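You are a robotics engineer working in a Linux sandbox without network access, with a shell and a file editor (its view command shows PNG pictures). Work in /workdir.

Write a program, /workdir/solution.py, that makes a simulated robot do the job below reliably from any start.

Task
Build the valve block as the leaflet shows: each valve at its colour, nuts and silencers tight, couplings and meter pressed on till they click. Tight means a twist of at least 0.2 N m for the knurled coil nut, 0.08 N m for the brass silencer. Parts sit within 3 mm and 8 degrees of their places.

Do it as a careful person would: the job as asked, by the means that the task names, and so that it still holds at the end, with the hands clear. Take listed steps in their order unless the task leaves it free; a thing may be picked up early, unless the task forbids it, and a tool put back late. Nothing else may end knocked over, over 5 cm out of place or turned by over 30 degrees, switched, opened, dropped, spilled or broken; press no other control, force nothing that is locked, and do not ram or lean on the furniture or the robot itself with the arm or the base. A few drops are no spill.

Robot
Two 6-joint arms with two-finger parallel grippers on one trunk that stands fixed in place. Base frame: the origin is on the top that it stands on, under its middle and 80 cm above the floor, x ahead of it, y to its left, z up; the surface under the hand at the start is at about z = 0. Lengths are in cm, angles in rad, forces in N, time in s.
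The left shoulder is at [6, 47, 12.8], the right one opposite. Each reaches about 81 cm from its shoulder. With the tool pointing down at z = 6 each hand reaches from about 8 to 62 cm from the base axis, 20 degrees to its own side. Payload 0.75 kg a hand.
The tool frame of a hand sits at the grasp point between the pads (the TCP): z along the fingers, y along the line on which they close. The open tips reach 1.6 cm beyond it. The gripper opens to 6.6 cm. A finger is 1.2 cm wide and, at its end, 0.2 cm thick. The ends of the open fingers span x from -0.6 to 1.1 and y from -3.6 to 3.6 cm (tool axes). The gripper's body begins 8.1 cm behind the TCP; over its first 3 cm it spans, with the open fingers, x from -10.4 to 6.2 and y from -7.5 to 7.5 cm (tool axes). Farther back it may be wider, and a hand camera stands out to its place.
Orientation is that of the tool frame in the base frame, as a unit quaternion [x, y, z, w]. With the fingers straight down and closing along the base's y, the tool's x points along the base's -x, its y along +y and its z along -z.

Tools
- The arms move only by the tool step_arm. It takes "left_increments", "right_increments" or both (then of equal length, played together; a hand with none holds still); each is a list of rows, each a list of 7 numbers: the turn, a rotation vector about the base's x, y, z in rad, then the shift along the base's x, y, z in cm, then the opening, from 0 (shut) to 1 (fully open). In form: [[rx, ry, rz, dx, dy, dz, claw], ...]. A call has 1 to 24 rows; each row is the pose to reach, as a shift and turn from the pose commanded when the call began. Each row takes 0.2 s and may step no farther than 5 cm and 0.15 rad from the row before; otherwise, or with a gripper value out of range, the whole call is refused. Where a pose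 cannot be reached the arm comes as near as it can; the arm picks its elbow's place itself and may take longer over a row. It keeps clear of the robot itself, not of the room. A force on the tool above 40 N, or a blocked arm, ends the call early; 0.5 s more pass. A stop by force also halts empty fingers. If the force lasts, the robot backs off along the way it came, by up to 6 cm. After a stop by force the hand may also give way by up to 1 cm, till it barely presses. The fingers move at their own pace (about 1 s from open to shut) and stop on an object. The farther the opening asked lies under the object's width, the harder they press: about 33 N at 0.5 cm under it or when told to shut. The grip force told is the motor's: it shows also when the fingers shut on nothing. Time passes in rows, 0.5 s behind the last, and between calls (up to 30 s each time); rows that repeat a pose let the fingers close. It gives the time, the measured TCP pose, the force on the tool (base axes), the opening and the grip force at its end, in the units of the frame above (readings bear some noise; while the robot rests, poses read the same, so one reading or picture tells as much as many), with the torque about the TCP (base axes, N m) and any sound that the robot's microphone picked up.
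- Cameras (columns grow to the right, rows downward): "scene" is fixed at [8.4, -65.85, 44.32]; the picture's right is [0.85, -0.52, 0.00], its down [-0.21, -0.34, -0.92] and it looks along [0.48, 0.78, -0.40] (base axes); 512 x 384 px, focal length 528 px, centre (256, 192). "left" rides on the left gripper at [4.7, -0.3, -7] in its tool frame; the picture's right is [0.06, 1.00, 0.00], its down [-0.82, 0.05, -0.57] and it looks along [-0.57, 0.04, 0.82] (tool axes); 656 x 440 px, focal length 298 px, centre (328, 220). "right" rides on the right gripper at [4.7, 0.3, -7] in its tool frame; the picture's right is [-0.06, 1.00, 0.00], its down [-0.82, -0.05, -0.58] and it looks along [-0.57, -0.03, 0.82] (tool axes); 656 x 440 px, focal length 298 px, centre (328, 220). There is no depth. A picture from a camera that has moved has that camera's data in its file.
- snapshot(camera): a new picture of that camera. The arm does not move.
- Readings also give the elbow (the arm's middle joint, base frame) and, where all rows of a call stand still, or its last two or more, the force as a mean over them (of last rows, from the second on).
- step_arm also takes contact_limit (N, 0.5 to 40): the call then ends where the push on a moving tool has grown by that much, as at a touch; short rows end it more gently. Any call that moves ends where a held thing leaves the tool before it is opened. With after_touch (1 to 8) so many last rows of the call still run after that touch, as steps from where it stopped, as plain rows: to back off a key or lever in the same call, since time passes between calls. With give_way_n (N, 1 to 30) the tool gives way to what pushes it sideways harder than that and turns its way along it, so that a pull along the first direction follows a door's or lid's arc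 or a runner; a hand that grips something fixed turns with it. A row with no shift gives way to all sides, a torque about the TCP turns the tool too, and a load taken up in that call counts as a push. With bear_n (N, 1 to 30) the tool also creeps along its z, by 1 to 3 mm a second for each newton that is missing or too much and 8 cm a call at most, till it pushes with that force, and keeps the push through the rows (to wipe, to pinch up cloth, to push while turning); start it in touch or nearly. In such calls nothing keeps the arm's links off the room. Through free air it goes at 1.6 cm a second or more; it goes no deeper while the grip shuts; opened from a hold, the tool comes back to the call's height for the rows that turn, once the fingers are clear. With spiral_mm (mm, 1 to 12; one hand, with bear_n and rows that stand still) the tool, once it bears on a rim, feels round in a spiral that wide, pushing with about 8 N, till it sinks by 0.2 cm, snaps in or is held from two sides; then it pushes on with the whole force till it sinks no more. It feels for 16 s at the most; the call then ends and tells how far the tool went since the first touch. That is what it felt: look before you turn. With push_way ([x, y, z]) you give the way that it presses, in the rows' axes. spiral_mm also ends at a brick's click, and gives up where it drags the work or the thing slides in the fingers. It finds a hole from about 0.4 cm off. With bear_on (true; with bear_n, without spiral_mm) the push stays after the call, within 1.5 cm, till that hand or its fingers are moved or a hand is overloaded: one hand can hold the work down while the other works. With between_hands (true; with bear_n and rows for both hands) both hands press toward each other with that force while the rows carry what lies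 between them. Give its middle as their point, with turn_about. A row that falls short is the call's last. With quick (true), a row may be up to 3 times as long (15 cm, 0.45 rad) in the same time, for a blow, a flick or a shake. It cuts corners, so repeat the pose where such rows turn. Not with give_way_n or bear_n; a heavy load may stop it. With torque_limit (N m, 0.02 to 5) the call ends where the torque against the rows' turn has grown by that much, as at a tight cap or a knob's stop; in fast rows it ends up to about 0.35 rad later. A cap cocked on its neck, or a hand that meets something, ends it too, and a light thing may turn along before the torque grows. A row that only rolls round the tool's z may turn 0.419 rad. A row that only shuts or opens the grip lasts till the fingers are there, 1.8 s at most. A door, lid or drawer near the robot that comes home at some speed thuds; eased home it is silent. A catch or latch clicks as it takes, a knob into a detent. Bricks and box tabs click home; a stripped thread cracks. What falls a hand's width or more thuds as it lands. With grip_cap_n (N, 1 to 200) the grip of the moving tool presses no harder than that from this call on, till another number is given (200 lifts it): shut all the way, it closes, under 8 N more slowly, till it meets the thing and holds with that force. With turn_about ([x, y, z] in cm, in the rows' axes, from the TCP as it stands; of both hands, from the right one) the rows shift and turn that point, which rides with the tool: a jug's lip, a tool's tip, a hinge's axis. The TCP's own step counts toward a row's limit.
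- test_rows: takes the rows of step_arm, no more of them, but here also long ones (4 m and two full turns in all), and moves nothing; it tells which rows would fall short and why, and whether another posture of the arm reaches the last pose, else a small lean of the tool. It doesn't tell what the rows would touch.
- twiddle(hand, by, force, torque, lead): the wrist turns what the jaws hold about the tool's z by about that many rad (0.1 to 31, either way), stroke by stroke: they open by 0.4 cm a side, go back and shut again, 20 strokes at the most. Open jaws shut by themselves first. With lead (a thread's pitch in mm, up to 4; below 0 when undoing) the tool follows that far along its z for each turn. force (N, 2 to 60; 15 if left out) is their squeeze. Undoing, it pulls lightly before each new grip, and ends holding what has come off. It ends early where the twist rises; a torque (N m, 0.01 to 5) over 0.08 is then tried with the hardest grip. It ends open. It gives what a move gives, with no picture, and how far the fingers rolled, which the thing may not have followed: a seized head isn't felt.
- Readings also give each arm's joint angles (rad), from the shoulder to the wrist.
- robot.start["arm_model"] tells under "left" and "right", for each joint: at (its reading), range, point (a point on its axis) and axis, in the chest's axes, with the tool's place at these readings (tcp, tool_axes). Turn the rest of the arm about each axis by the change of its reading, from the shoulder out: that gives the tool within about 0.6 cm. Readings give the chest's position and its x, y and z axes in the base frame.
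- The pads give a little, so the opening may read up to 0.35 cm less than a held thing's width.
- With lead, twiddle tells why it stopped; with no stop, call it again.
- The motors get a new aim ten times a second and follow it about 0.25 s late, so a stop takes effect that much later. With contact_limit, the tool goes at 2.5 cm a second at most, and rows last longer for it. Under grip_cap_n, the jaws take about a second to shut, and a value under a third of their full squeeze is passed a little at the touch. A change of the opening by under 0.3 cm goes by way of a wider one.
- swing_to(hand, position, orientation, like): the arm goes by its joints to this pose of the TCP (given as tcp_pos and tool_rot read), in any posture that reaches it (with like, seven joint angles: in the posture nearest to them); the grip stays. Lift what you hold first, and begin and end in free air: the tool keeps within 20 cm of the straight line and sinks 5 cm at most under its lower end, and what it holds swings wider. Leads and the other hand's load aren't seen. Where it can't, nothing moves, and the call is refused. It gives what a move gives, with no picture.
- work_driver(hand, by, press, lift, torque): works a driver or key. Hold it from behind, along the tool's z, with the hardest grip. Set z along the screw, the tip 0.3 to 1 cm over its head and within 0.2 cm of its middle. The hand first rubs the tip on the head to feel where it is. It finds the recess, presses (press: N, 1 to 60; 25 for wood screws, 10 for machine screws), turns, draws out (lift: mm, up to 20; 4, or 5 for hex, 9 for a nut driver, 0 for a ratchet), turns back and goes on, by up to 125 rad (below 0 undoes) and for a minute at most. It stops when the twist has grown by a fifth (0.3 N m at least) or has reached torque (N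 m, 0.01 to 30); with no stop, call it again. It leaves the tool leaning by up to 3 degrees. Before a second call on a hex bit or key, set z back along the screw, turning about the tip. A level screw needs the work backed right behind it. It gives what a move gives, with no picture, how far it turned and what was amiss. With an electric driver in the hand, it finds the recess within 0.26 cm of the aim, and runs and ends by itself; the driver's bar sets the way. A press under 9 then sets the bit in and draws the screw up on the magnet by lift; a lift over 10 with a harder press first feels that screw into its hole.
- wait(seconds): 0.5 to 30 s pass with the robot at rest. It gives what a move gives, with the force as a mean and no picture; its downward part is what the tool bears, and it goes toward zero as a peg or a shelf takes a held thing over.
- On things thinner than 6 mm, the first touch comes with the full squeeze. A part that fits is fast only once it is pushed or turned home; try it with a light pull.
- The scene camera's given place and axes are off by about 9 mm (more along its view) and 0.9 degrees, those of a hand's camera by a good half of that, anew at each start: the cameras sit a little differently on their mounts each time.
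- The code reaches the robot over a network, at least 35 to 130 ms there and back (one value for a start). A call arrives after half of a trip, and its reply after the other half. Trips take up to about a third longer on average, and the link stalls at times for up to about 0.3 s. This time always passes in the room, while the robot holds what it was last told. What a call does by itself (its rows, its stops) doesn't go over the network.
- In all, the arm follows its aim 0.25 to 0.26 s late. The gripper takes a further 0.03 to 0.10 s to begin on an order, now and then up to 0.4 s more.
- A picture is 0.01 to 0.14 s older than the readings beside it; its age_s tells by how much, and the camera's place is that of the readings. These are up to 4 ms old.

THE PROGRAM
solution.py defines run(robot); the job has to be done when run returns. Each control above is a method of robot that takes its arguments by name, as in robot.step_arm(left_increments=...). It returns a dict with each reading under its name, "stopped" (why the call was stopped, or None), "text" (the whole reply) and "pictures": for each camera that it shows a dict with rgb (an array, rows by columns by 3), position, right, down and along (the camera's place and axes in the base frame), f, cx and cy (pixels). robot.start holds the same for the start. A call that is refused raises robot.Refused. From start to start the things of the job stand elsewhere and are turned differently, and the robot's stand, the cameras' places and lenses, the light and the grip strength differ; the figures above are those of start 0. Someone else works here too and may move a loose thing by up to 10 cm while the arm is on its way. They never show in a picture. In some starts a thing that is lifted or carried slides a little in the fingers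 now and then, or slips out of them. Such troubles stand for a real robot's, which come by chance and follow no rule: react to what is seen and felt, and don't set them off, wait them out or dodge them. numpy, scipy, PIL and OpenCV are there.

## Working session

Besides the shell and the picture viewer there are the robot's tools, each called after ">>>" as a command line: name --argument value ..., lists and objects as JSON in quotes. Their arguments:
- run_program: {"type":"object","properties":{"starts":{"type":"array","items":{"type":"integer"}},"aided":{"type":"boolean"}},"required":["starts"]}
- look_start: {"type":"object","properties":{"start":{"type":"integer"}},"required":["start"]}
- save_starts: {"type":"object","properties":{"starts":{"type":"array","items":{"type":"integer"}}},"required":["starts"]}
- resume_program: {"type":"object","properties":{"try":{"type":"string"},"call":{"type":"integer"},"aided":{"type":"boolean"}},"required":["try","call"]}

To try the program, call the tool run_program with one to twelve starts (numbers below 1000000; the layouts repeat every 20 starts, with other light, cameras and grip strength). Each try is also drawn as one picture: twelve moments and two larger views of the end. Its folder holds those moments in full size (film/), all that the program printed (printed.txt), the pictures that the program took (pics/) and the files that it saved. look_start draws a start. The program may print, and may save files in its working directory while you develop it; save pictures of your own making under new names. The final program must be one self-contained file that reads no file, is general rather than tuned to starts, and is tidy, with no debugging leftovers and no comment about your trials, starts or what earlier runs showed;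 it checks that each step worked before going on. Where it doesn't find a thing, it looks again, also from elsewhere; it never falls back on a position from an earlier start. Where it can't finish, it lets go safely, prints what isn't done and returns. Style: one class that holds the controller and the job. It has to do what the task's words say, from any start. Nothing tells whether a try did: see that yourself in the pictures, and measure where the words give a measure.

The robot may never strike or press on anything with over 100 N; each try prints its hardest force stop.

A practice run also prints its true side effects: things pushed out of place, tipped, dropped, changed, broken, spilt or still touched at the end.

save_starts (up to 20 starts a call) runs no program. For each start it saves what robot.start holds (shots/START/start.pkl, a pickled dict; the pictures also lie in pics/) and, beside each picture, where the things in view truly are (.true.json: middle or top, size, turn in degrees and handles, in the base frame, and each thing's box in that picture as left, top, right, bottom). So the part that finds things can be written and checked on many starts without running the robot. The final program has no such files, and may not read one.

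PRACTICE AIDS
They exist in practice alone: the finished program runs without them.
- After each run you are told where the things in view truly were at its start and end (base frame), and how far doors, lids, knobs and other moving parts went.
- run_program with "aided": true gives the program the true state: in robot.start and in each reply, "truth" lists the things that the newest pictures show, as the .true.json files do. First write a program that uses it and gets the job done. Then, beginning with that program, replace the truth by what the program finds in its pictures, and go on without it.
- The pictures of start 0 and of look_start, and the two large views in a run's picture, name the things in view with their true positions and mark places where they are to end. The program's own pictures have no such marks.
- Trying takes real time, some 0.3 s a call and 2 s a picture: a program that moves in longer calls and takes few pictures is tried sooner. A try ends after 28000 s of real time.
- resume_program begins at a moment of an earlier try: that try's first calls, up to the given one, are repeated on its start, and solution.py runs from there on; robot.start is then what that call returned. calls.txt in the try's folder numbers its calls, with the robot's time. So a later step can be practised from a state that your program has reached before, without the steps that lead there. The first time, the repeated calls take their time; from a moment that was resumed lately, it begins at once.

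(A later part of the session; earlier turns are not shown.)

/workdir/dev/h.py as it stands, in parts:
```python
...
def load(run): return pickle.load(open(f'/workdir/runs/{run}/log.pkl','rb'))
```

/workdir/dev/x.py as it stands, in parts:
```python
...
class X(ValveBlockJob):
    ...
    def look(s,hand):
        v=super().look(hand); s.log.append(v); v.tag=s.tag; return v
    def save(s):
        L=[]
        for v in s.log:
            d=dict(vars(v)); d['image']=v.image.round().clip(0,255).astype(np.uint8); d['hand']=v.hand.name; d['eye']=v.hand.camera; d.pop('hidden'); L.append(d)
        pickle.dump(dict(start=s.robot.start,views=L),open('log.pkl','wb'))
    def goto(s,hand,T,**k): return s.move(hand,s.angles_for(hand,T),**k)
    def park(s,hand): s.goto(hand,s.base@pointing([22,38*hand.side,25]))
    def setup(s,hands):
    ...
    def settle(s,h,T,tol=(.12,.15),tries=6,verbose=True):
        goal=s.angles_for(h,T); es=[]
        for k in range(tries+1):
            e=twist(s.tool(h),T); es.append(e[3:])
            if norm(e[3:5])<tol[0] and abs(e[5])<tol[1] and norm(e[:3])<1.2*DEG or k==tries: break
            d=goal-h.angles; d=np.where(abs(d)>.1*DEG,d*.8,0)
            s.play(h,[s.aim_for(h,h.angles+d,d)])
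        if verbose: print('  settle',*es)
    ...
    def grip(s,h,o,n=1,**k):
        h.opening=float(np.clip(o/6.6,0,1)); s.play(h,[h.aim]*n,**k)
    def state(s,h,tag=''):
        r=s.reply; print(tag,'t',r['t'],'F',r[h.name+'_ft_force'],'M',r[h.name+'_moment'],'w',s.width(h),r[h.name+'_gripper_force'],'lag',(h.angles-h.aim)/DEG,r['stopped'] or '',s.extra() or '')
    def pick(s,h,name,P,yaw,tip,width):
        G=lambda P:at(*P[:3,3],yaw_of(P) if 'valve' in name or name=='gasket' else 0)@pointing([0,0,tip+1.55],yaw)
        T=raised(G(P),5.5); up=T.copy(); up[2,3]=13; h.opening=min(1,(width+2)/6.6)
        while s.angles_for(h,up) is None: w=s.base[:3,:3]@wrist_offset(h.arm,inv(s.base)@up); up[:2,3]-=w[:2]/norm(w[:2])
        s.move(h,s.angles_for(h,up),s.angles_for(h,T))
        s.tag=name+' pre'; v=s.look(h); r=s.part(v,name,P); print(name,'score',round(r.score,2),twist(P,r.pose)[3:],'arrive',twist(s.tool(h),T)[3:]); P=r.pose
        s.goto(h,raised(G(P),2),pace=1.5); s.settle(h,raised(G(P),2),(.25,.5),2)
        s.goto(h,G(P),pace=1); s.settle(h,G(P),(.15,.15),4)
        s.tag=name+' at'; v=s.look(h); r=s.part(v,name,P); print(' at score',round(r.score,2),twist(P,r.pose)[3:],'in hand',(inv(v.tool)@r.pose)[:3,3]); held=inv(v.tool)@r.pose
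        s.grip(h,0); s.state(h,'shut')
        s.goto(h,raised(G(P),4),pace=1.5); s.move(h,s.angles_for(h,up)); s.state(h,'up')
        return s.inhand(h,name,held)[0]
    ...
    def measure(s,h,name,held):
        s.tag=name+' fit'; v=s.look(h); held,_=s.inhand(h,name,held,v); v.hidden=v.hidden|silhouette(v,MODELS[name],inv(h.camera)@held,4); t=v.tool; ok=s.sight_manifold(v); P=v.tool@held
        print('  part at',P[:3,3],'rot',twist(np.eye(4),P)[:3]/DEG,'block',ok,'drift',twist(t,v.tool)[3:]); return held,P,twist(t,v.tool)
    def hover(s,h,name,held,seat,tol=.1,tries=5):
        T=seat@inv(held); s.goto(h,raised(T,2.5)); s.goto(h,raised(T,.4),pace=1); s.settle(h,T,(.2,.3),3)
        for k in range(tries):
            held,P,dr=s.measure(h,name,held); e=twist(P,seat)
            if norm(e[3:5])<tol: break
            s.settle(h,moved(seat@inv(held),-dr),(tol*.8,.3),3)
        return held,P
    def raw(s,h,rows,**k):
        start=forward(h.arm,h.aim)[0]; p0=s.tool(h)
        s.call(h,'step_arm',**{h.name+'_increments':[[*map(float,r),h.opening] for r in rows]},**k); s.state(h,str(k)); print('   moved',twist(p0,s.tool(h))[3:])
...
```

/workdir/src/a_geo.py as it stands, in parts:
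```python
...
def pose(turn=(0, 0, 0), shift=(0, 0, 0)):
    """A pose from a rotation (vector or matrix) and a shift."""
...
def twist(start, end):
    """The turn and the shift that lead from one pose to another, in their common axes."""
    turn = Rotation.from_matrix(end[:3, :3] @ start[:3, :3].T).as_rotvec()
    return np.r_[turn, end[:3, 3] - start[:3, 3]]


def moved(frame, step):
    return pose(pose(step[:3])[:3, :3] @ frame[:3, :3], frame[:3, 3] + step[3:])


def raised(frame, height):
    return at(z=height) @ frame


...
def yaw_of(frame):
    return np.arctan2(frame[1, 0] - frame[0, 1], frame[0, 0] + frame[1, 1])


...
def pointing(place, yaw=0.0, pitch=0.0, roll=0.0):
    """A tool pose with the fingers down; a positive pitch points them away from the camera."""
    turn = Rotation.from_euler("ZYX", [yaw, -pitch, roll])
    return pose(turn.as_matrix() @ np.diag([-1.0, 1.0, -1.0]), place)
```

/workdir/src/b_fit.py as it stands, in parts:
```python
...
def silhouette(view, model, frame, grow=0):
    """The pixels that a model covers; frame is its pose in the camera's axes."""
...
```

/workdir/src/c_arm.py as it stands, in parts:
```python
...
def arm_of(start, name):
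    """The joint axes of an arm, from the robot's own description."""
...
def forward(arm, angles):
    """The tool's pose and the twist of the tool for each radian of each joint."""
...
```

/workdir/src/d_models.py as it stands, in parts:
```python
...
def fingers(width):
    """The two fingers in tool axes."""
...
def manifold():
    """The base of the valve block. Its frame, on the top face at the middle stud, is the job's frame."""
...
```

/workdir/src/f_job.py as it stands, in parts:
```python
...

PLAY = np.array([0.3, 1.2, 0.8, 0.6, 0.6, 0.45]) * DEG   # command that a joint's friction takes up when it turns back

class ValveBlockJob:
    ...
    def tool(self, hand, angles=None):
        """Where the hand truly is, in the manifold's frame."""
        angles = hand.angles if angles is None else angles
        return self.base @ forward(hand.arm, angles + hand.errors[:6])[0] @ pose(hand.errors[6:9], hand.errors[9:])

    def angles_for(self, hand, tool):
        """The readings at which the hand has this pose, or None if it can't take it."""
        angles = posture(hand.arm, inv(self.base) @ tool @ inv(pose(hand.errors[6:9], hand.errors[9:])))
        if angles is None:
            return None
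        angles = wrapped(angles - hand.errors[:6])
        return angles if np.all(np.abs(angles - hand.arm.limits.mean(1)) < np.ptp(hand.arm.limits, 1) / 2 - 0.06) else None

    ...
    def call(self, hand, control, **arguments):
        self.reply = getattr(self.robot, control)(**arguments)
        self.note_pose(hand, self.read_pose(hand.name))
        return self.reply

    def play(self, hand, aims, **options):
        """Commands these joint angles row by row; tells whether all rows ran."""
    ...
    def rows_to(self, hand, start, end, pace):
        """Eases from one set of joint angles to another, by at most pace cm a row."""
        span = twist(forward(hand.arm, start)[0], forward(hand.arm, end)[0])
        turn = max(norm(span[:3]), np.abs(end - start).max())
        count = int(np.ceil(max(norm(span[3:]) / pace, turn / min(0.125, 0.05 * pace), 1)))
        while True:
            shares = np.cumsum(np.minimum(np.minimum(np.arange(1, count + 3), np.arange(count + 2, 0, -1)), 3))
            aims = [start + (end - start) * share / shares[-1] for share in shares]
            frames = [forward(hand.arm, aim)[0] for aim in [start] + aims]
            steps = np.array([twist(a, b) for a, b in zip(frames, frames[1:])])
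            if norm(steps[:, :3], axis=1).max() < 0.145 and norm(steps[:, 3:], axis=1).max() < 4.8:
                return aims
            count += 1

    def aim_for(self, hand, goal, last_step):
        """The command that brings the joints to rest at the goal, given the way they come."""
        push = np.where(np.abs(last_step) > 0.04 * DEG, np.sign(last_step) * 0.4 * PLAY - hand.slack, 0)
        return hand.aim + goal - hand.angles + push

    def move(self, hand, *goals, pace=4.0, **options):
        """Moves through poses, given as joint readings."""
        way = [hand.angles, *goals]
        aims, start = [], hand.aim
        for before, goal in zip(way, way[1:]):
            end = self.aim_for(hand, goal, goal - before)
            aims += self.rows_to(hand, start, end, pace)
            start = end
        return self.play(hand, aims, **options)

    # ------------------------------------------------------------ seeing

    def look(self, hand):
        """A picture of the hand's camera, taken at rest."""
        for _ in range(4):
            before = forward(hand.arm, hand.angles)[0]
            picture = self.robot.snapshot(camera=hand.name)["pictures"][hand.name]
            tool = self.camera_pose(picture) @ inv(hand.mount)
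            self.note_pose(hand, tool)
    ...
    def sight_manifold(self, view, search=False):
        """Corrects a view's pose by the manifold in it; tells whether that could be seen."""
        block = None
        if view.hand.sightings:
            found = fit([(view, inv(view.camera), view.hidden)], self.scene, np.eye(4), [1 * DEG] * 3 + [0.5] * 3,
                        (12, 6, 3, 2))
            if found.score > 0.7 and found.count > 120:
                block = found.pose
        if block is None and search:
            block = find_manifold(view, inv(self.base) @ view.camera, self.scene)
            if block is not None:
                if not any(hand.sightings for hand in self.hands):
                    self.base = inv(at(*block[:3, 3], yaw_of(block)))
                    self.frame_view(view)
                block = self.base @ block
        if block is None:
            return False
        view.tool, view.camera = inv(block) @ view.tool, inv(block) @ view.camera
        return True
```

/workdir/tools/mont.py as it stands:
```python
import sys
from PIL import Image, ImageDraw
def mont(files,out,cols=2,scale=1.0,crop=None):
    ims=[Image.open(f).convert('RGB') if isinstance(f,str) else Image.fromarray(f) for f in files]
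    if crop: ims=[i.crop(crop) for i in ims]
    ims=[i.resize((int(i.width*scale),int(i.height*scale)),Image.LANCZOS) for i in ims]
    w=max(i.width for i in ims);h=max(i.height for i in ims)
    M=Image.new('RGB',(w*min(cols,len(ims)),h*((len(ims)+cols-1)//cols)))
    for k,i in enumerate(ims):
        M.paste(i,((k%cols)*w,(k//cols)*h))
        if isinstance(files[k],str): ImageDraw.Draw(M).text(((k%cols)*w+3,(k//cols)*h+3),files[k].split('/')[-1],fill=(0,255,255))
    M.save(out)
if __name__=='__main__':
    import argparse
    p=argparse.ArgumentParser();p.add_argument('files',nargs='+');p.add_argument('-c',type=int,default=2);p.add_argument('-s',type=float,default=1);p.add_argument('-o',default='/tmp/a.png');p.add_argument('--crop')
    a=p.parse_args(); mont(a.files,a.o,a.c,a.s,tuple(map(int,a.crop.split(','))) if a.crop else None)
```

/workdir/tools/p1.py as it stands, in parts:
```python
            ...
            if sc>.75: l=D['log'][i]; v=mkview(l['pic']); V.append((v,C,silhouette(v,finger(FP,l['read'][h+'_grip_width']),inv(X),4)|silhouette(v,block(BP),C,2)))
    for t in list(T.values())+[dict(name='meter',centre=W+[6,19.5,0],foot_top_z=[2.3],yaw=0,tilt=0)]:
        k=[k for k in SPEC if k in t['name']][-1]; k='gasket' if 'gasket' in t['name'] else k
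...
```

```bash
cd /workdir; sed 's/\["left joints allow[^]]*\]"\]//; s/"left joints allow[^]]*\]"//' runs/009_start0/printed.txt | cut -c1-420 | sed -n 8,62p; cat > tools/sv.py <<'E'
import sys,pickle; sys.path.insert(0,'/workdir/tools')
from mont import mont
import cv2,numpy as np
L=pickle.load(open('/workdir/runs/'+sys.argv[1]+'/log.pkl','rb'))['views']
if len(sys.argv)==2: print([(i,v['tag']) for i,v in enumerate(L)]); sys.exit()
idx=eval(sys.argv[2]); cols=int(sys.argv[3]); sc=float(sys.argv[4])
crop=tuple(map(int,sys.argv[5].split(','))) if len(sys.argv)>5 else None
ims=[]
for i in idx:
    im=(255*(L[i]['image']/255.)**.75).astype(np.uint8)
    if crop: im=im[crop[1]:crop[3],crop[0]:crop[2]].copy()
    im=cv2.resize(im,None,fx=sc,fy=sc,interpolation=cv2.INTER_CUBIC if sc>1 else cv2.INTER_AREA)
    cv2.putText(im,f"{i} {L[i]['tag']}",(3,14),0,0.5,(0,255,255),1); ims.append(im)
mont(ims,'/tmp/a.png',cols)
E
python tools/sv.py 009_start0
```

```text
gasket score 0.91 [-0.14  0.12  0.14] arrive [ 0.49 -0.19 -0.06]
  settle [ 0.19 -0.04  0.23]
  settle [ 0.15 -0.02 -0.2 ] [ 0.15 -0.02 -0.19] [ 0.11 -0.   -0.2 ] [ 0.1   0.03 -0.21] [-0.03  0.11  0.46]
 at score 0.86 [ 0.03 -0.02 -0.04] in hand [0.03 0.04 0.87]
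shut t 42.3 F [-4.5, 0.0, 5.1] M [-0.13, -0.2, -0.04] w 3.07 33.0 lag [ 0.37 -1.01  0.53  0.77 -0.43 -0.25]  
up t 45.8 F [3.6, -1.7, -4.8] M [0.01, -0.24, -0.01] w 3.07 32.9 lag [0.05 1.44 0.09 0.36 0.14 0.22]  
 held score 0.59 [ 0.01  1.2  -0.13] [-0.05  0.01  0.96]
  settle [-0.2  -0.08 -0.3 ] [-0.13 -0.12 -0.05]
 held score 0.69 [-0.15  1.11 -0.01] [-0.03  0.    0.89]
  part at [0.25 6.06 7.61] rot [ 0.19 -0.14 -0.18] block True drift [ 0.11 -0.05 -0.  ]
  settle [-0.24 -0.06 -0.09] [-0.12  0.03  0.15] [-0.01  0.08  0.15]
 held score 0.74 [0.41 0.85 0.03] [-0.05 -0.01  0.91]
  part at [0.04 5.92 7.33] rot [-0.55 -0.2  -0.27] block True drift [ 0.1  -0.05 -0.01]
{'contact_limit': 6} t 54.4 F [-0.9, 1.0, -0.3] M [-0.16, -0.17, -0.03] w 3.07 32.9 lag [-0.28  0.66  1.07  0.11 -1.12 -0.4 ] stopped in row 5 (left hand): the force on the tool changed by as much as was asked; the commanded pose now lies on the row's line, as far along as the tool got [, "stopped in row 5 (left hand): the force on the tool changed by as much as was asked; the commanded pose now lies on the row's lin
   moved [-0.02 -0.   -0.38]
 held score 0.73 [ 0.23  0.75 -0.05] [-0.04  0.    0.9 ]
  part at [0.04 5.95 6.98] rot [-0.74 -0.69 -0.08] block True drift [ 0.06 -0.06  0.01]
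{'bear_n': 6, 'spiral_mm': 5} t 68.9 F [-4.6, 5.1, 4.1] M [-0.05, -0.18, -0.03] w 3.07 33.3 lag [ -0.24   3.52   8.97  -0.16 -12.68   0.31]  [, 'the left tool went since the first touch: [-0.09, 0.07, -5.05]']
   moved [-0.1   0.07 -6.24]
 held score 0.5 [0.53 1.5  0.26] [-0.02 -0.01  0.86]
  part at [-0.08  6.09  0.74] rot [-1.54 -0.53  0.  ] block False drift [0. 0. 0.]
{'bear_n': 6} t 72.1 F [-3.3, 3.8, 8.7] M [0.03, -0.05, -0.03] w 3.07 33.1 lag [ -0.25   3.55   8.93  -0.16 -12.67   0.3 ]  
   moved [-0.04 -0.05  0.04]
 held score 0.53 [-0.21  1.39 -0.08] [-0.03 -0.    0.87]
  part at [-0.07  6.1   0.73] rot [-0.8  -0.61  0.36] block False drift [0. 0. 0.]
open t 73.7 F [-2.2, 1.1, 7.0] M [0.03, 0.03, 0.01] w 4.54 0.1 lag [ 0.26  0.14 -0.3   0.17 -0.02  0.02]  
up t 76.8 F [1.4, -1.6, -5.1] M [-0.16, -0.2, 0.0] w 4.58 0.0 lag [-0.06  2.32  0.55  0.21 -0.17  0.05]  
gasket score 0.89 [-0.18  0.12  0.11] arrive [-0.12 -0.01 -0.6 ]
  settle [-0.1  -0.04 -0.22]
  settle [ 0.04 -0.13 -0.16] [ 0.1  -0.06 -0.01]
 at score 0.87 [-0.03  0.02 -0.01] in hand [-0.01 -0.04  1.31]
shut t 85.6 F [-8.4, 5.9, 0.5] M [-0.01, -0.08, -0.03] w 3.07 32.9 lag [ 0.14  0.54  0.19 -0.43  0.83  0.46]  
up t 89.0 F [2.4, -0.9, -4.5] M [-0.06, -0.18, 0.0] w 3.07 32.3 lag [ 0.25  2.48 -0.02 -0.25  0.5  -0.11]  
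 held score 0.64 [ 0.95  0.39 -0.05] [-0.07 -0.    1.44]
  settle [-0.2   0.03 -0.58] [-0.11  0.19 -0.17] [ 0.04 -0.07  0.24]
 held score 0.7 [0.97 0.68 0.01] [-0.04 -0.01  1.35]
  part at [0.27 0.06 7.35] rot [ 0.59  0.62 -0.38] block True drift [ 0.07 -0.04  0.01]
{'bear_n': 6, 'spiral_mm': 5} t 107.5 F [-4.4, 5.8, -1.9] M [-0.21, -0.16, -0.03] w 3.07 32.6 lag [ 0.32 -0.14  4.93 -0.41 -4.38  0.93] stopped in row 2 (left hand): it sank and bears again, or is held from two sides; the commanded pose is now the measured one [, 'the left tool went since the first touch: [-0.38, 0.15, -1.29]', 'stopped in row 2 (left hand): it sank and bears again, or is held from two sides; the com
   moved [-0.34  0.03 -1.61]
 held score 0.69 [1.16 0.82 0.12] [-0.03 -0.01  1.33]
  part at [-0.02  0.07  5.75] rot [-0.03 -0.42 -0.35] block True drift [ 0.08 -0.06 -0.03]
{'bear_n': 6} t 110.8 F [0.0, -1.4, 3.2] M [0.18, 0.14, -0.02] w 3.07 33.4 lag [  0.23   0.65   9.5   -0.39 -10.25   1.04]  
   moved [ 0.06 -0.02 -3.09]
 held score 0.58 [ 0.76  0.63 -0.08] [-0.04 -0.01  1.34]
  part at [0.04 0.14 2.67] rot [-0.25 -1.15 -0.12] block False drift [0. 0. 0.]
open t 112.4 F [-0.5, 0.7, 3.1] M [0.18, -0.03, 0.03] w 4.58 0.0 lag [-0.12  0.14 -0.09  0.17  0.16  0.01]  
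up t 115.7 F [-8.5, 12.2, -5.8] M [-0.23, -0.04, -0.02] w 4.58 0.0 lag [-0.03  0.1   0.44 -0.01 -0.52  0.09]  
gasket score 0.89 [-0.16  0.13  0.08] arrive [-0.18  0.03  0.11]
  settle [ 0.27 -0.24  0.23] [ 0.41 -0.21  0.37] [ 0.22 -0.02  0.19]
  settle [-0.21  0.16 -0.  ] [-0.03 -0.05  0.41] [-0.02 -0.06  0.41] [ 0.08 -0.15  0.41] [ 0.09 -0.16  0.39]
 at score 0.86 [-0.06  0.04  0.02] in hand [-0.02 -0.17  0.89]
shut t 128.7 F [3.8, -6.1, 0.2] M [-0.02, -0.16, 0.04] w 3.09 32.7 lag [ 0.72  1.74 -0.08  0.72 -0.1   0.23]  
up t 131.9 F [0.6, -1.1, -4.1] M [-0.05, -0.27, -0.08] w 3.07 33.0 lag [-0.19  1.81  0.53 -0.03 -0.36  0.22]  
 held score 0.61 [ 0.33  1.04 -0.88] [-0.1   0.01  1.04]
Traceback (most recent call last):
[(0, ''), (1, ''), (2, ''), (3, ''), (4, ''), (5, ''), (6, ''), (7, ''), (8, ''), (9, 'gasket pre'), (10, 'gasket at'), (11, 'gasket held'), (12, 'gasket fit'), (13, 'gasket fit'), (14, 'gasket fit'), (15, 'gasket fit'), (16, 'gasket fit'), (17, 'after'), (18, 'gasket pre'), (19, 'gasket at'), (20, 'gasket held'), (21, 'gasket fit'), (22, 'gasket fit'), (23, 'gasket fit'), (24, 'after'), (25, 'gasket pre'), (26, 'gasket at'), (27, 'gasket held')]
```

```bash
cd /workdir; python tools/sv.py 009_start0 "[9,10,13,15,17,22]" 2 1 0,0,656,330; grep -o "left joints allow.*" runs/009_start0/printed.txt | sed -n 5,6p | cut -c1-500; grep "stopped in row 2" runs/009_start0/printed.txt | cut -c300-900; tail -5 runs/009_start0/calls.txt | cut -c1-250
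```

```text
left joints allow a turn about the tool's z of: [3.84, -2.094]"]
left joints allow a turn about the tool's z of: [3.84, -2.094]"]
ool's z of: [4.014, -2.094]", 'the left tool went since the first touch: [-0.38, 0.15, -1.29]', 'stopped in row 2 (left hand): it sank and bears again, or is held from two sides; the commanded pose is now the measured one']
83 127.4 s snapshot
84 128.7 s step_arm
85 130.3 s step_arm
86 131.9 s step_arm
87 132.0 s snapshot
```

View /tmp/a.png

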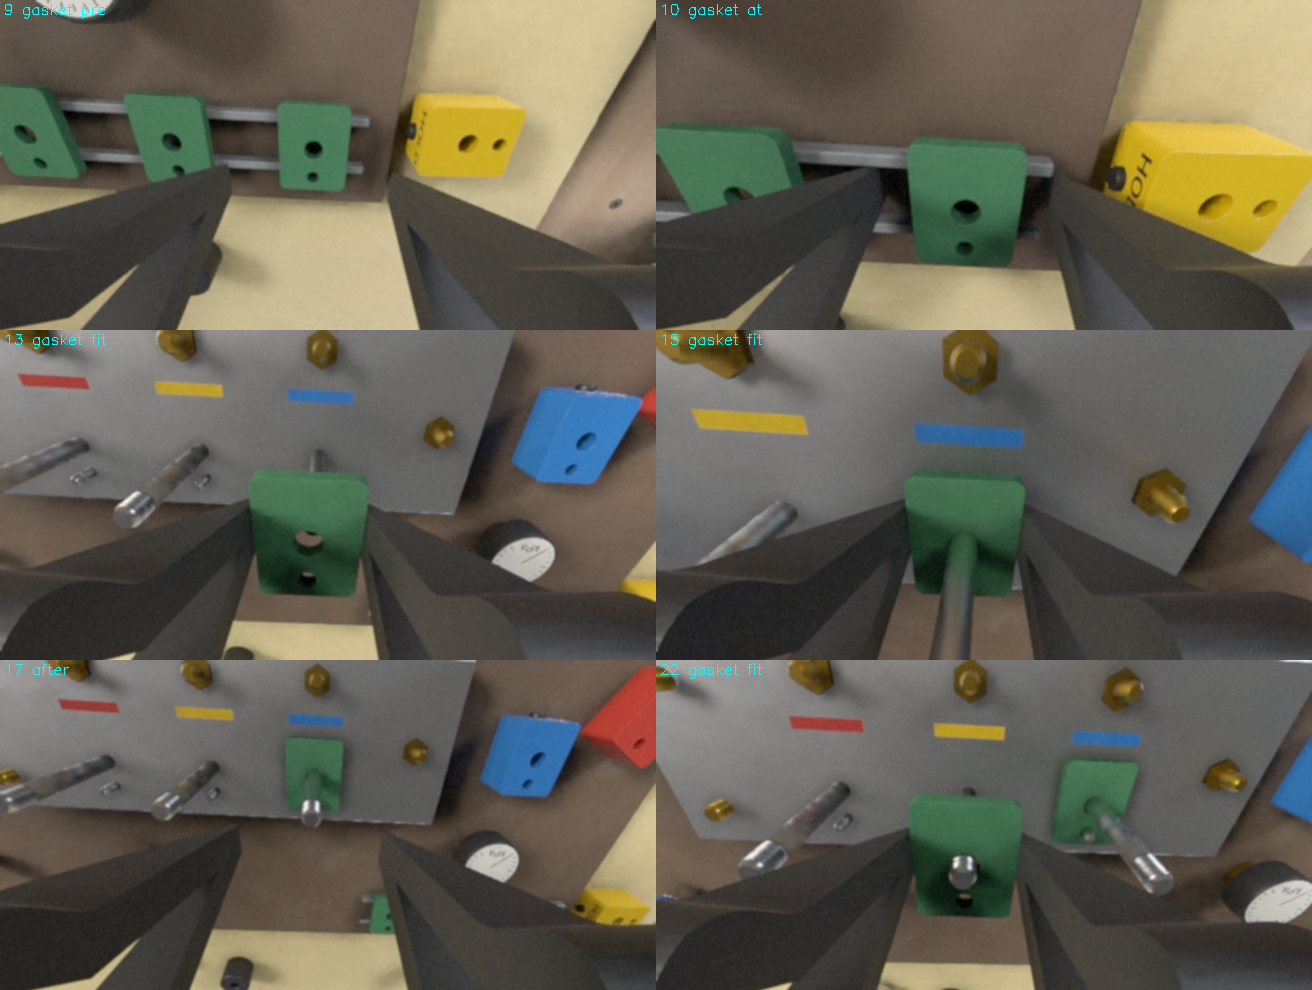

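```bash
cd /workdir; cat >> dev/h.py <<'E'
def views(run):
    D=load(run); V=[]
    for d in D['views']:
        v=SimpleNamespace(**d); v.image=v.image.astype(np.float32); v.hidden=silhouette(v,fingers(v.width),inv(v.eye),4); V.append(v)
    return D,V
E
cat > tools/t1.py <<'E'
import sys; sys.path.insert(0,'dev')
from h import *
D,V=views('009_start0'); arm=arm_of(D['start'],'left'); M=manifold()
for i in range(9,28):
    v=V[i]; rd=forward(arm,v.angles)[0]
    r=fit([(v,inv(v.camera),v.hidden)],M,np.eye(4),[.002,.002,.03,1,1,.1],(25,12,6,3,2)); T=inv(r.pose)@v.tool
    g=fit([(v,inv(v.camera),v.hidden)],MODELS['meter'],at(5.5,18.5,-2.2),[.002,.002,.03,1,1,.1],(25,12,6,3,2))
    print(i,v.tag,round(r.score,2),int(r.count),r.pose[:3,3],'read-seen',rd[:3,3]-T[:3,3],'meter',round(g.score,2),g.pose[:3,3],'tool',v.tool[:3,3])
E
python tools/t1.py;  python tools/sv.py 009_start0 "[24,25,26,27]" 2 1 0,0,656,330
```

```text
9 gasket pre 0.0 0 [0. 0. 0.] read-seen [35.17  4.92  4.4 ] meter 0.8 [ 5.4  18.61 -2.2 ] tool [11.61 26.19  5.36]
10 gasket at 0.0 0 [0. 0. 0.] read-seen [35.13  4.9   4.4 ] meter 0.0 [ 5.5 18.5 -2.2] tool [12.02 26.06 -0.52]
11 gasket held 0.0 0 [0. 0. 0.] read-seen [35.2   4.92  4.4 ] meter 0.68 [ 5.36 18.41 -2.2 ] tool [12.28 25.96 12.84]
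12 gasket fit 0.75 439 [ 0.  0. -0.] read-seen [35.06  4.96  4.39] meter 0.74 [ 5.44 18.42 -2.22] tool [0.19 6.06 8.5 ]
13 gasket fit 0.76 467 [ 0. -0. -0.] read-seen [35.07  4.97  4.39] meter 0.74 [ 5.43 18.41 -2.21] tool [-0.02  5.92  8.25]
14 gasket fit 0.74 468 [ 0.  0. -0.] read-seen [35.11  4.97  4.37] meter 0.71 [ 5.44 18.43 -2.21] tool [-0.02  5.95  7.88]
15 gasket fit 0.63 514 [-0.07  0.1  -0.01] read-seen [35.05  5.02  4.37] meter 0.0 [ 5.5 18.5 -2.2] tool [-0.13  6.12  1.59]
16 gasket fit 0.64 514 [-0.06  0.09 -0.01] read-seen [35.05  5.01  4.37] meter 0.0 [ 5.5 18.5 -2.2] tool [-0.13  6.11  1.59]
17 after 0.79 430 [-0.04  0.04  0.02] read-seen [35.12  4.95  4.4 ] meter 0.8 [ 5.37 18.5  -2.19] tool [-0.08  6.09 11.32]
18 gasket pre 0.0 0 [0. 0. 0.] read-seen [35.16  4.9   4.39] meter 0.84 [ 5.35 18.58 -2.19] tool [12.22 19.51  5.9 ]
19 gasket at 0.0 0 [0. 0. 0.] read-seen [35.13  4.9   4.39] meter 0.74 [ 5.32 18.64 -2.21] tool [11.87 19.68 -0.09]
20 gasket held 0.0 0 [0. 0. 0.] read-seen [35.19  4.9   4.38] meter 0.88 [ 5.39 18.58 -2.2 ] tool [12.14 19.47 13.03]
21 gasket fit 0.75 531 [ 0.  0. -0.] read-seen [35.06  4.92  4.34] meter 0.75 [ 5.47 18.46 -2.27] tool [0.23 0.03 8.7 ]
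22 gasket fit 0.74 578 [ 0.    0.   -0.01] read-seen [35.05  4.95  4.39] meter 0.75 [ 5.46 18.42 -2.25] tool [-0.08  0.05  7.07]
23 gasket fit 0.67 635 [-0.04  0.09 -0.01] read-seen [35.08  4.99  4.36] meter 0.49 [ 5.32 18.58 -2.2 ] tool [-0.04  0.13  4.01]
24 after 0.78 363 [-0.03  0.02 -0.02] read-seen [35.1   4.88  4.35] meter 0.76 [ 5.36 18.41 -2.15] tool [ 0.03  0.12 15.63]
25 gasket pre 0.0 0 [0. 0. 0.] read-seen [35.14  4.88  4.37] meter 0.73 [ 5.36 18.59 -2.21] tool [12.28 12.97  5.19]
26 gasket at 0.0 0 [0. 0. 0.] read-seen [35.11  4.89  4.37] meter 0.65 [ 5.32 18.57 -2.13] tool [11.87 13.34 -0.51]
27 gasket held 0.0 0 [0. 0. 0.] read-seen [35.17  4.87  4.37] meter 0.71 [ 4.82 18.94 -2.2 ] tool [12.22 13.27 13.  ]
```

View /tmp/a.png

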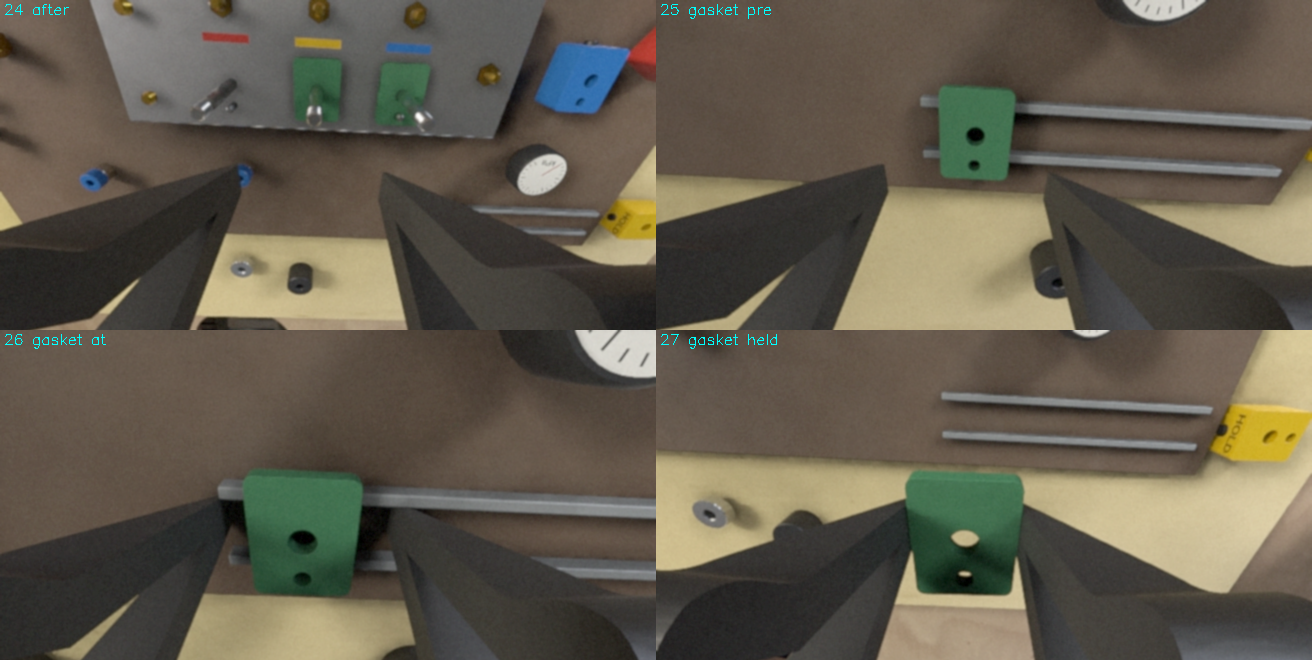

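```bash
cd /workdir; python - <<'E'
s=open('src/f_job.py').read()
a=s.index('    def aim_for('); b=s.index('    # ------------------------------------------------------------ seeing')
s=s[:a]+'''    def move(self, hand, *goals, pace=4.0, **options):
        """Moves through joint readings; a joint that turns back first takes up its play."""
        aims, lead, slack = [], hand.aim - hand.angles, hand.slack
        for start, goal in zip([hand.angles, *goals], goals):
            needed = np.where(np.abs(goal - start) > 0.04 * DEG, np.sign(goal - start) * 0.45 * PLAY, slack)
            lead, slack = lead + needed - slack, needed
            aims += self.rows_to(hand, start + lead, goal + lead, pace)
        return self.play(hand, aims, **options)

    @staticmethod
    def shouldered(hand, angles, height):
        """These angles, with the hand lifted by the shoulder alone, which doesn't make it sway."""
        return angles + np.eye(6)[1] * height / forward(hand.arm, angles)[1][5, 1]

'''+s[b:]
s=s.replace("[0.3, 1.2, 0.8, 0.6, 0.6, 0.45]","[0.3, 1.5, 0.5, 0.4, 0.45, 0.4]")
s=s.replace('''        count = int(np.ceil(max(norm(span[3:]) / pace, turn / min(0.125, 0.05 * pace), 1)))
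        while True:
            shares = np.cumsum(np.minimum(np.minimum(np.arange(1, count + 3), np.arange(count + 2, 0, -1)), 3))''','''        count = int(np.ceil(max(norm(span[3:]) / pace, turn / min(0.125, 0.05 * pace), 0.3) * 1.1 + 0.6))
        while True:
            shares = np.cumsum(np.minimum(np.minimum(np.arange(1, count + 1), np.arange(count, 0, -1)), 2.5))''').replace("< 0.145 and","< 0.14 and").replace("< 4.8:","< 4.7:")
s=s.replace('''        view.tool, view.camera = inv(block) @ view.tool, inv(block) @ view.camera
        return True
''','''        view.tool, view.camera = inv(block) @ view.tool, inv(block) @ view.camera
        return True

    def follow_manifold(self, view):
        """Shifts the job's frame to where a view shows the manifold, whose board may slide."""
        expected = view.tool
        if not self.sight_manifold(view):
            return False
        turn = twist(expected, view.tool)[2]
        self.base = at(*view.tool[:3, 3], turn) @ at(*-expected[:3, 3]) @ self.base
        return True
''').replace("found.score > 0.7 and found.count > 120","found.score > 0.55 and found.count > 120")
open('src/f_job.py','w').write(s)
s=open('dev/x.py').read()
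s=s.replace("s.play(h,[s.aim_for(h,h.angles+d,d)])","s.move(h,h.angles+d)")
s=s.replace("'t:'))]","'t:','left joints','right joints','stopped'))]")
s=s.replace("@pointing([0,0,tip+1.55],yaw)","@pointing([0,0,tip+1.55],yaw)@at(-.3 if name=='gasket' else 0)")
s=s.replace("s.goto(h,raised(G(P),4),pace=1.5); s.move(h,s.angles_for(h,up))","s.move(h,s.shouldered(h,h.angles,1.2),s.angles_for(h,raised(G(P),4)),pace=1.5); s.move(h,s.angles_for(h,up))")
s=s.replace("ok=s.sight_manifold(v); P=v.tool@held","ok=s.follow_manifold(v); P=v.tool@held").replace("moved(seat@inv(held),-dr)","seat@inv(held)")
s=s.replace("T=seat@inv(held); s.goto(h,raised(T,2.5));","T=seat@inv(held); up=T.copy(); up[2,3]=max(12,T[2,3]+1); s.goto(h,up); s.goto(h,raised(T,1.5));")
s+='''    def release(s,h,w):
        h.aim=h.angles; s.grip(h,w,3); s.state(h,'open')
        T=s.tool(h); s.move(h,s.shouldered(h,h.angles,1),*[s.angles_for(h,raised(T,z)) for z in np.arange(2.5,12-T[2,3],2.5)],pace=2); s.tag='after'; return s.look(h)
    def tw(s,h,**k):
        p0=s.tool(h); s.call(h,'twiddle',hand=h.name,**k); s.state(h,str(k)); d=twist(p0,s.tool(h)); print('   moved',d[:3]/DEG,d[3:]); h.aim=h.angles
'''
open('dev/x.py','w').write(s)
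import json,pickle,numpy as np
D=pickle.load(open('runs/007_start109/log.pkl','rb'));T={}
for l in D['log']:
    for t in l['truth']: T[t['name'],tuple(t['centre'])]=t
for t in T.values(): print(t['name'],np.round(np.array(t['centre'][:2])-[30,0],1),round(t['foot_top_z'][0]-4.5,1),t['yaw']+90,t['tilt'])
E
```

```text
valve gasket [12.1 26. ] -1.5 0.0 0
blue valve [-0.8 22.4] -2.2 217.0 0
solenoid coil [21.8 -3.9] -3.1 92.0 0
valve gasket [12.1 19.5] -1.5 0.0 0
yellow valve [ 6.1 32.8] -3.1 -65.0 0
solenoid coil [15.2  2. ] -2.2 147.0 0
valve gasket [12.1 13. ] -1.5 0.0 0
red valve [-9.3 27.9] -2.2 -71.0 0
solenoid coil [ 20.9 -26.2] -3.1 -36.0 0
knurled coil nut [ 13.2 -17.4] -2.2 32.0 0
outlet coupling [  8.1 -11.5] -2.2 33.0 0
knurled coil nut [ 13.9 -22.3] -2.2 249.0 0
outlet coupling [  1.2 -20.6] -2.2 210.0 0
knurled coil nut [  9.6 -27.9] -2.2 180.0 0
outlet coupling [  5.  -27.1] -2.2 0.0 0
brass silencer [ -5.8 -22.2] -2.2 -19.0 0
```

```bash
cd /workdir; cat > solution.py <<'E'
import sys; sys.path.insert(0,'/workdir/dev')
from x import *
def run(robot):
    s=X(robot); L,R=s.hands; s.setup([L,R])
    def insert(h,name,held,seat,top,force=6,spiral=5):
        held,P=s.hover(h,name,held,raised(seat,top-seat[2,3]+.4),tries=3)
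        s.raw(h,[[0]*6]*2,bear_n=force,spiral_mm=spiral); h.aim=h.angles
        held,P,_=s.measure(h,name,held); return held,P
    def down(h,name,held,P,z):
        if P[2,3]>z+.9:
            s.raw(h,[[0]*6]*int(min(24,(P[2,3]-z)*4+2)),bear_n=6); h.aim=h.angles; s.measure(h,name,held)
    try:
        h=L; held=s.pick(h,'gasket',at(12.1,19.5,-1.5),0,-.15,3.2)
        held,P=insert(h,'gasket',held,at(0,0,0),7.02); down(h,'gasket',held,P,0); s.release(h,4.6)
        held=s.pick(h,'yellow valve',at(6.1,32.8,-3.1,-65*DEG),0,.9,3.2)
        held,P=insert(h,'yellow valve',held,at(0,0,.6),7.02); down(h,'yellow valve',held,P,.6); s.release(h,4.6)
        s.park(L); h=R
        held=s.pick(h,'coil',at(15.2,2,-2.2),0,.9,3.0) if 0 else s.pick(h,'coil',at(20.9,-26.2,-3.1),0,.9,3.0)
        held,P=insert(h,'coil',held,at(0,0,3.2),7.02); down(h,'coil',held,P,3.2); s.release(h,4.4)
        held=s.pick(h,'nut',at(13.2,-17.4,-2.2),0,.45,2.6)
        held,P=insert(h,'nut',held,at(0,0,5.8),7.02,4,3)
        s.tw(h,by=3,force=15,lead=1.25); s.tag='nut tw'; s.look(h)
        for k in range(3):
            s.tw(h,by=31,force=15,lead=1.25,torque=.3); v=s.look(h); print('tool',s.tool(h)[:3,3],yaw_of(s.tool(h)@pose((0,np.pi,0)))/DEG)
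            if s.reply['stopped']: break
        s.release(h,4.4)
        held=s.pick(h,'coupling',at(8.1,-11.5,-2.2),0,1.2,1.6)
        held,P=insert(h,'coupling',held,at(-4.6,0,.3),1.42,6,4)
        for f in(12,20,30):
            s.raw(h,[[0]*6]*8,bear_n=f); h.aim=h.angles; s.measure(h,'coupling',held)
        s.release(h,3)
        held=s.pick(h,'silencer',at(-5.8,-22.2,-2.2),0,1.0,1.6)
        held,P=insert(h,'silencer',held,at(-4.1,-11.8,0),.81,4,3)
        for k in range(3):
            s.tw(h,by=31,force=15,lead=1.25,torque=.12); s.tag='sil tw'; v=s.look(h); print('tool',s.tool(h)[:3,3],yaw_of(s.tool(h)@pose((0,np.pi,0)))/DEG)
            if s.reply['stopped']: break
        s.release(h,3)
    finally: s.save()
E
```

```text
(no output)
```

>>> run_program --starts '[9]' --aided true

```text
start 9: the program crashed; ended at 201 s after 141 calls; force stops 0; side effects: valve nut0 is still touched; picture: runs/010_start9/film.png
truly, at the start (base frame, cm): valve gasket middle [42.1, 26.0, 3.3], turned -90.0 degrees; blue valve middle [29.2, 22.4, 3.6], turned 127.0 degrees; solenoid coil middle [51.8, -3.9, 2.7], turned 2.0 degrees; valve gasket middle [42.1, 19.5, 3.3], turned -90.0 degrees; yellow valve middle [36.1, 32.8, 2.7], turned -155.0 degrees; solenoid coil middle [45.2, 2.0, 3.6], turned 57.0 degrees; valve gasket middle [42.1, 13.0, 3.3], turned -90.0 degrees; red valve middle [20.7, 27.9, 3.6], turned -161.0 degrees; solenoid coil middle [50.9, -26.2, 2.7], turned -126.0 degrees; knurled coil nut middle [43.2, -17.4, 3.0], turned -58.0 degrees; outlet coupling middle [38.1, -11.5, 3.6], turned -57.0 degrees; knurled coil nut middle [43.9, -22.3, 3.0], turned 159.0 degrees; outlet coupling middle [31.2, -20.6, 3.6], turned 120.0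 degrees; knurled coil nut middle [39.6, -27.9, 3.0], turned 90.0 degrees; outlet coupling middle [35.0, -27.1, 3.6], turned -90.0 degrees; brass silencer middle [24.2, -22.2, 3.8], turned -109.0 degrees
truly, at the end (base frame, cm): valve gasket middle [42.2, 26.2, 3.3], turned -90.0 degrees; blue valve middle [29.3, 22.5, 3.6], turned 127.0 degrees; solenoid coil middle [51.8, -3.8, 2.7], turned 2.0 degrees; valve gasket middle [30.1, 0.0, 4.8], turned -91.0 degrees; yellow valve middle [30.0, 0.0, 6.4], turned -91.0 degrees; solenoid coil middle [45.3, 2.2, 3.6], turned 57.0 degrees; valve gasket middle [42.2, 13.2, 3.3], turned -90.0 degrees; red valve middle [20.8, 28.1, 3.6], turned -161.0 degrees; solenoid coil middle [30.0, -0.1, 9.0], turned -122.0 degrees; knurled coil nut middle [30.0, -0.1, 11.8], turned -48.0 degrees; outlet coupling middle [38.2, -11.3, 3.6], turned -57.0 degrees; knurled coil nut middle [44.0, -22.1, 3.0], turned 159.0 degrees; outlet coupling middle [31.3, -20.4, 3.6], turned 120.0 degrees; knurled coil nut middle [39.7, -27.7, 3.0], turned 90.0 degrees; brass silencer middle [24.3, -22.0, 3.8], turned -109.0 degrees; brass silencer middle [25.6, -28.2, 3.8], turned 92.0 degrees
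again, or is held from two sides; the commanded pose is now the measured one ['the right tool went since the first touch: [0.03, 0.04, -1.22]']
   moved [ 0.13  0.22 -1.89]
 held score 0.76 [-0.37  0.96  3.91] [-0.2   0.01  2.37]
  part at [0.09 0.07 5.64] rot [-0.71  0.25 -1.1 ] block True drift [ 0.01 -0.04  0.  ]
{'bear_n': 6} t 161.9 F [3.3, 7.6, 11.3] M [-0.37, 0.16, -0.03] w 2.86 30.8 lag [ 0.02 -0.06  0.12 -0.05 -0.21 -0.08]  
   moved [0.03 0.05 0.  ]
 held score 0.73 [-0.18  0.99  4.34] [-0.2   0.01  2.37]
  part at [0.09 0.09 5.64] rot [-0.76  0.08 -1.57] block True drift [-0. -0.  0.]
open t 163.6 F [-3.1, -6.4, 0.0] M [0.19, -0.16, 0.02] w 4.36 0.0 lag [-0.06  0.19 -0.21 -0.09 -0.14 -0.12]  
nut score 0.75 [-0.2   0.    0.12] arrive [0.01 0.17 0.89]
  settle [0.23 0.14 0.81] [0.16 0.13 0.85] [0.18 0.14 0.81]
  settle [-0.15 -0.18 -0.38] [-0.02 -0.05 -0.06]
 at score 0.68 [ 0.02 -0.03 -0.08] in hand [-0.01 -0.07  2.11]
shut t 174.4 F [-1.4, -1.7, 3.3] M [0.17, -0.01, -0.04] w 2.48 30.8 lag [-0.05 -0.27  0.45  0.43 -0.71 -0.18]  
up t 177.5 F [1.6, 1.4, -4.7] M [0.05, -0.17, 0.0] w 2.48 31.0 lag [ 0.03  1.6   0.84  0.17 -0.61 -0.08]  
 held score 0.55 [ 0.67 -6.2   6.8 ] [0.13 0.   1.81]
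  settle [ 0.01  0.06 -0.36] [0.05 0.03 0.  ]
 held score 0.42 [ -0.09 -10.63   6.64] [0.01 0.03 1.86]
  part at [-0.01 -0.03  7.34] rot [ 0.85 -4.87  0.09] block True drift [-0.05 -0.03 -0.03]
{'bear_n': 4, 'spiral_mm': 3} t 201.2 F [-9.6, -27.7, 5.1] M [-0.02, -0.01, -0.01] w 2.47 30.4 lag [ 0.31  1.11  1.74 -0.49 -1.83  2.17]  ['the right tool went since the first touch: [-0.18, -0.07, -0.09]']
   moved [-0.2   0.06 -0.64]
 held score 0.55 [ -0.26 -16.83   6.19] [-0.17 -0.01  1.92]
  part at [0.08 0.05 6.62] rot [  0.8  -11.51  -0.68] block True drift [0.11 0.06 0.01]
Traceback (most recent call last):
  File "solution.py", line 22, in run
    s.tw(h,by=3,force=15,lead=1.25); s.tag='nut tw'; s.look(h)
    ~~~~^^^^^^^^^^^^^^^^^^^^^^^^^^^
  File "/workdir/dev/x.py", line 85, in tw
    p0=s.tool(h); s.call(h,'twiddle',hand=h.name,**k); s.state(h,str(k)); d=twist(p0,s.tool(h)); print('   moved',d[:3]/DEG,d[3:]); h.aim=h.angles
                  ~~~~~~^^^^^^^^^^^^^^^^^^^^^^^^^^^^^
TypeError: ValveBlockJob.call() got multiple values for argument 'hand'
```

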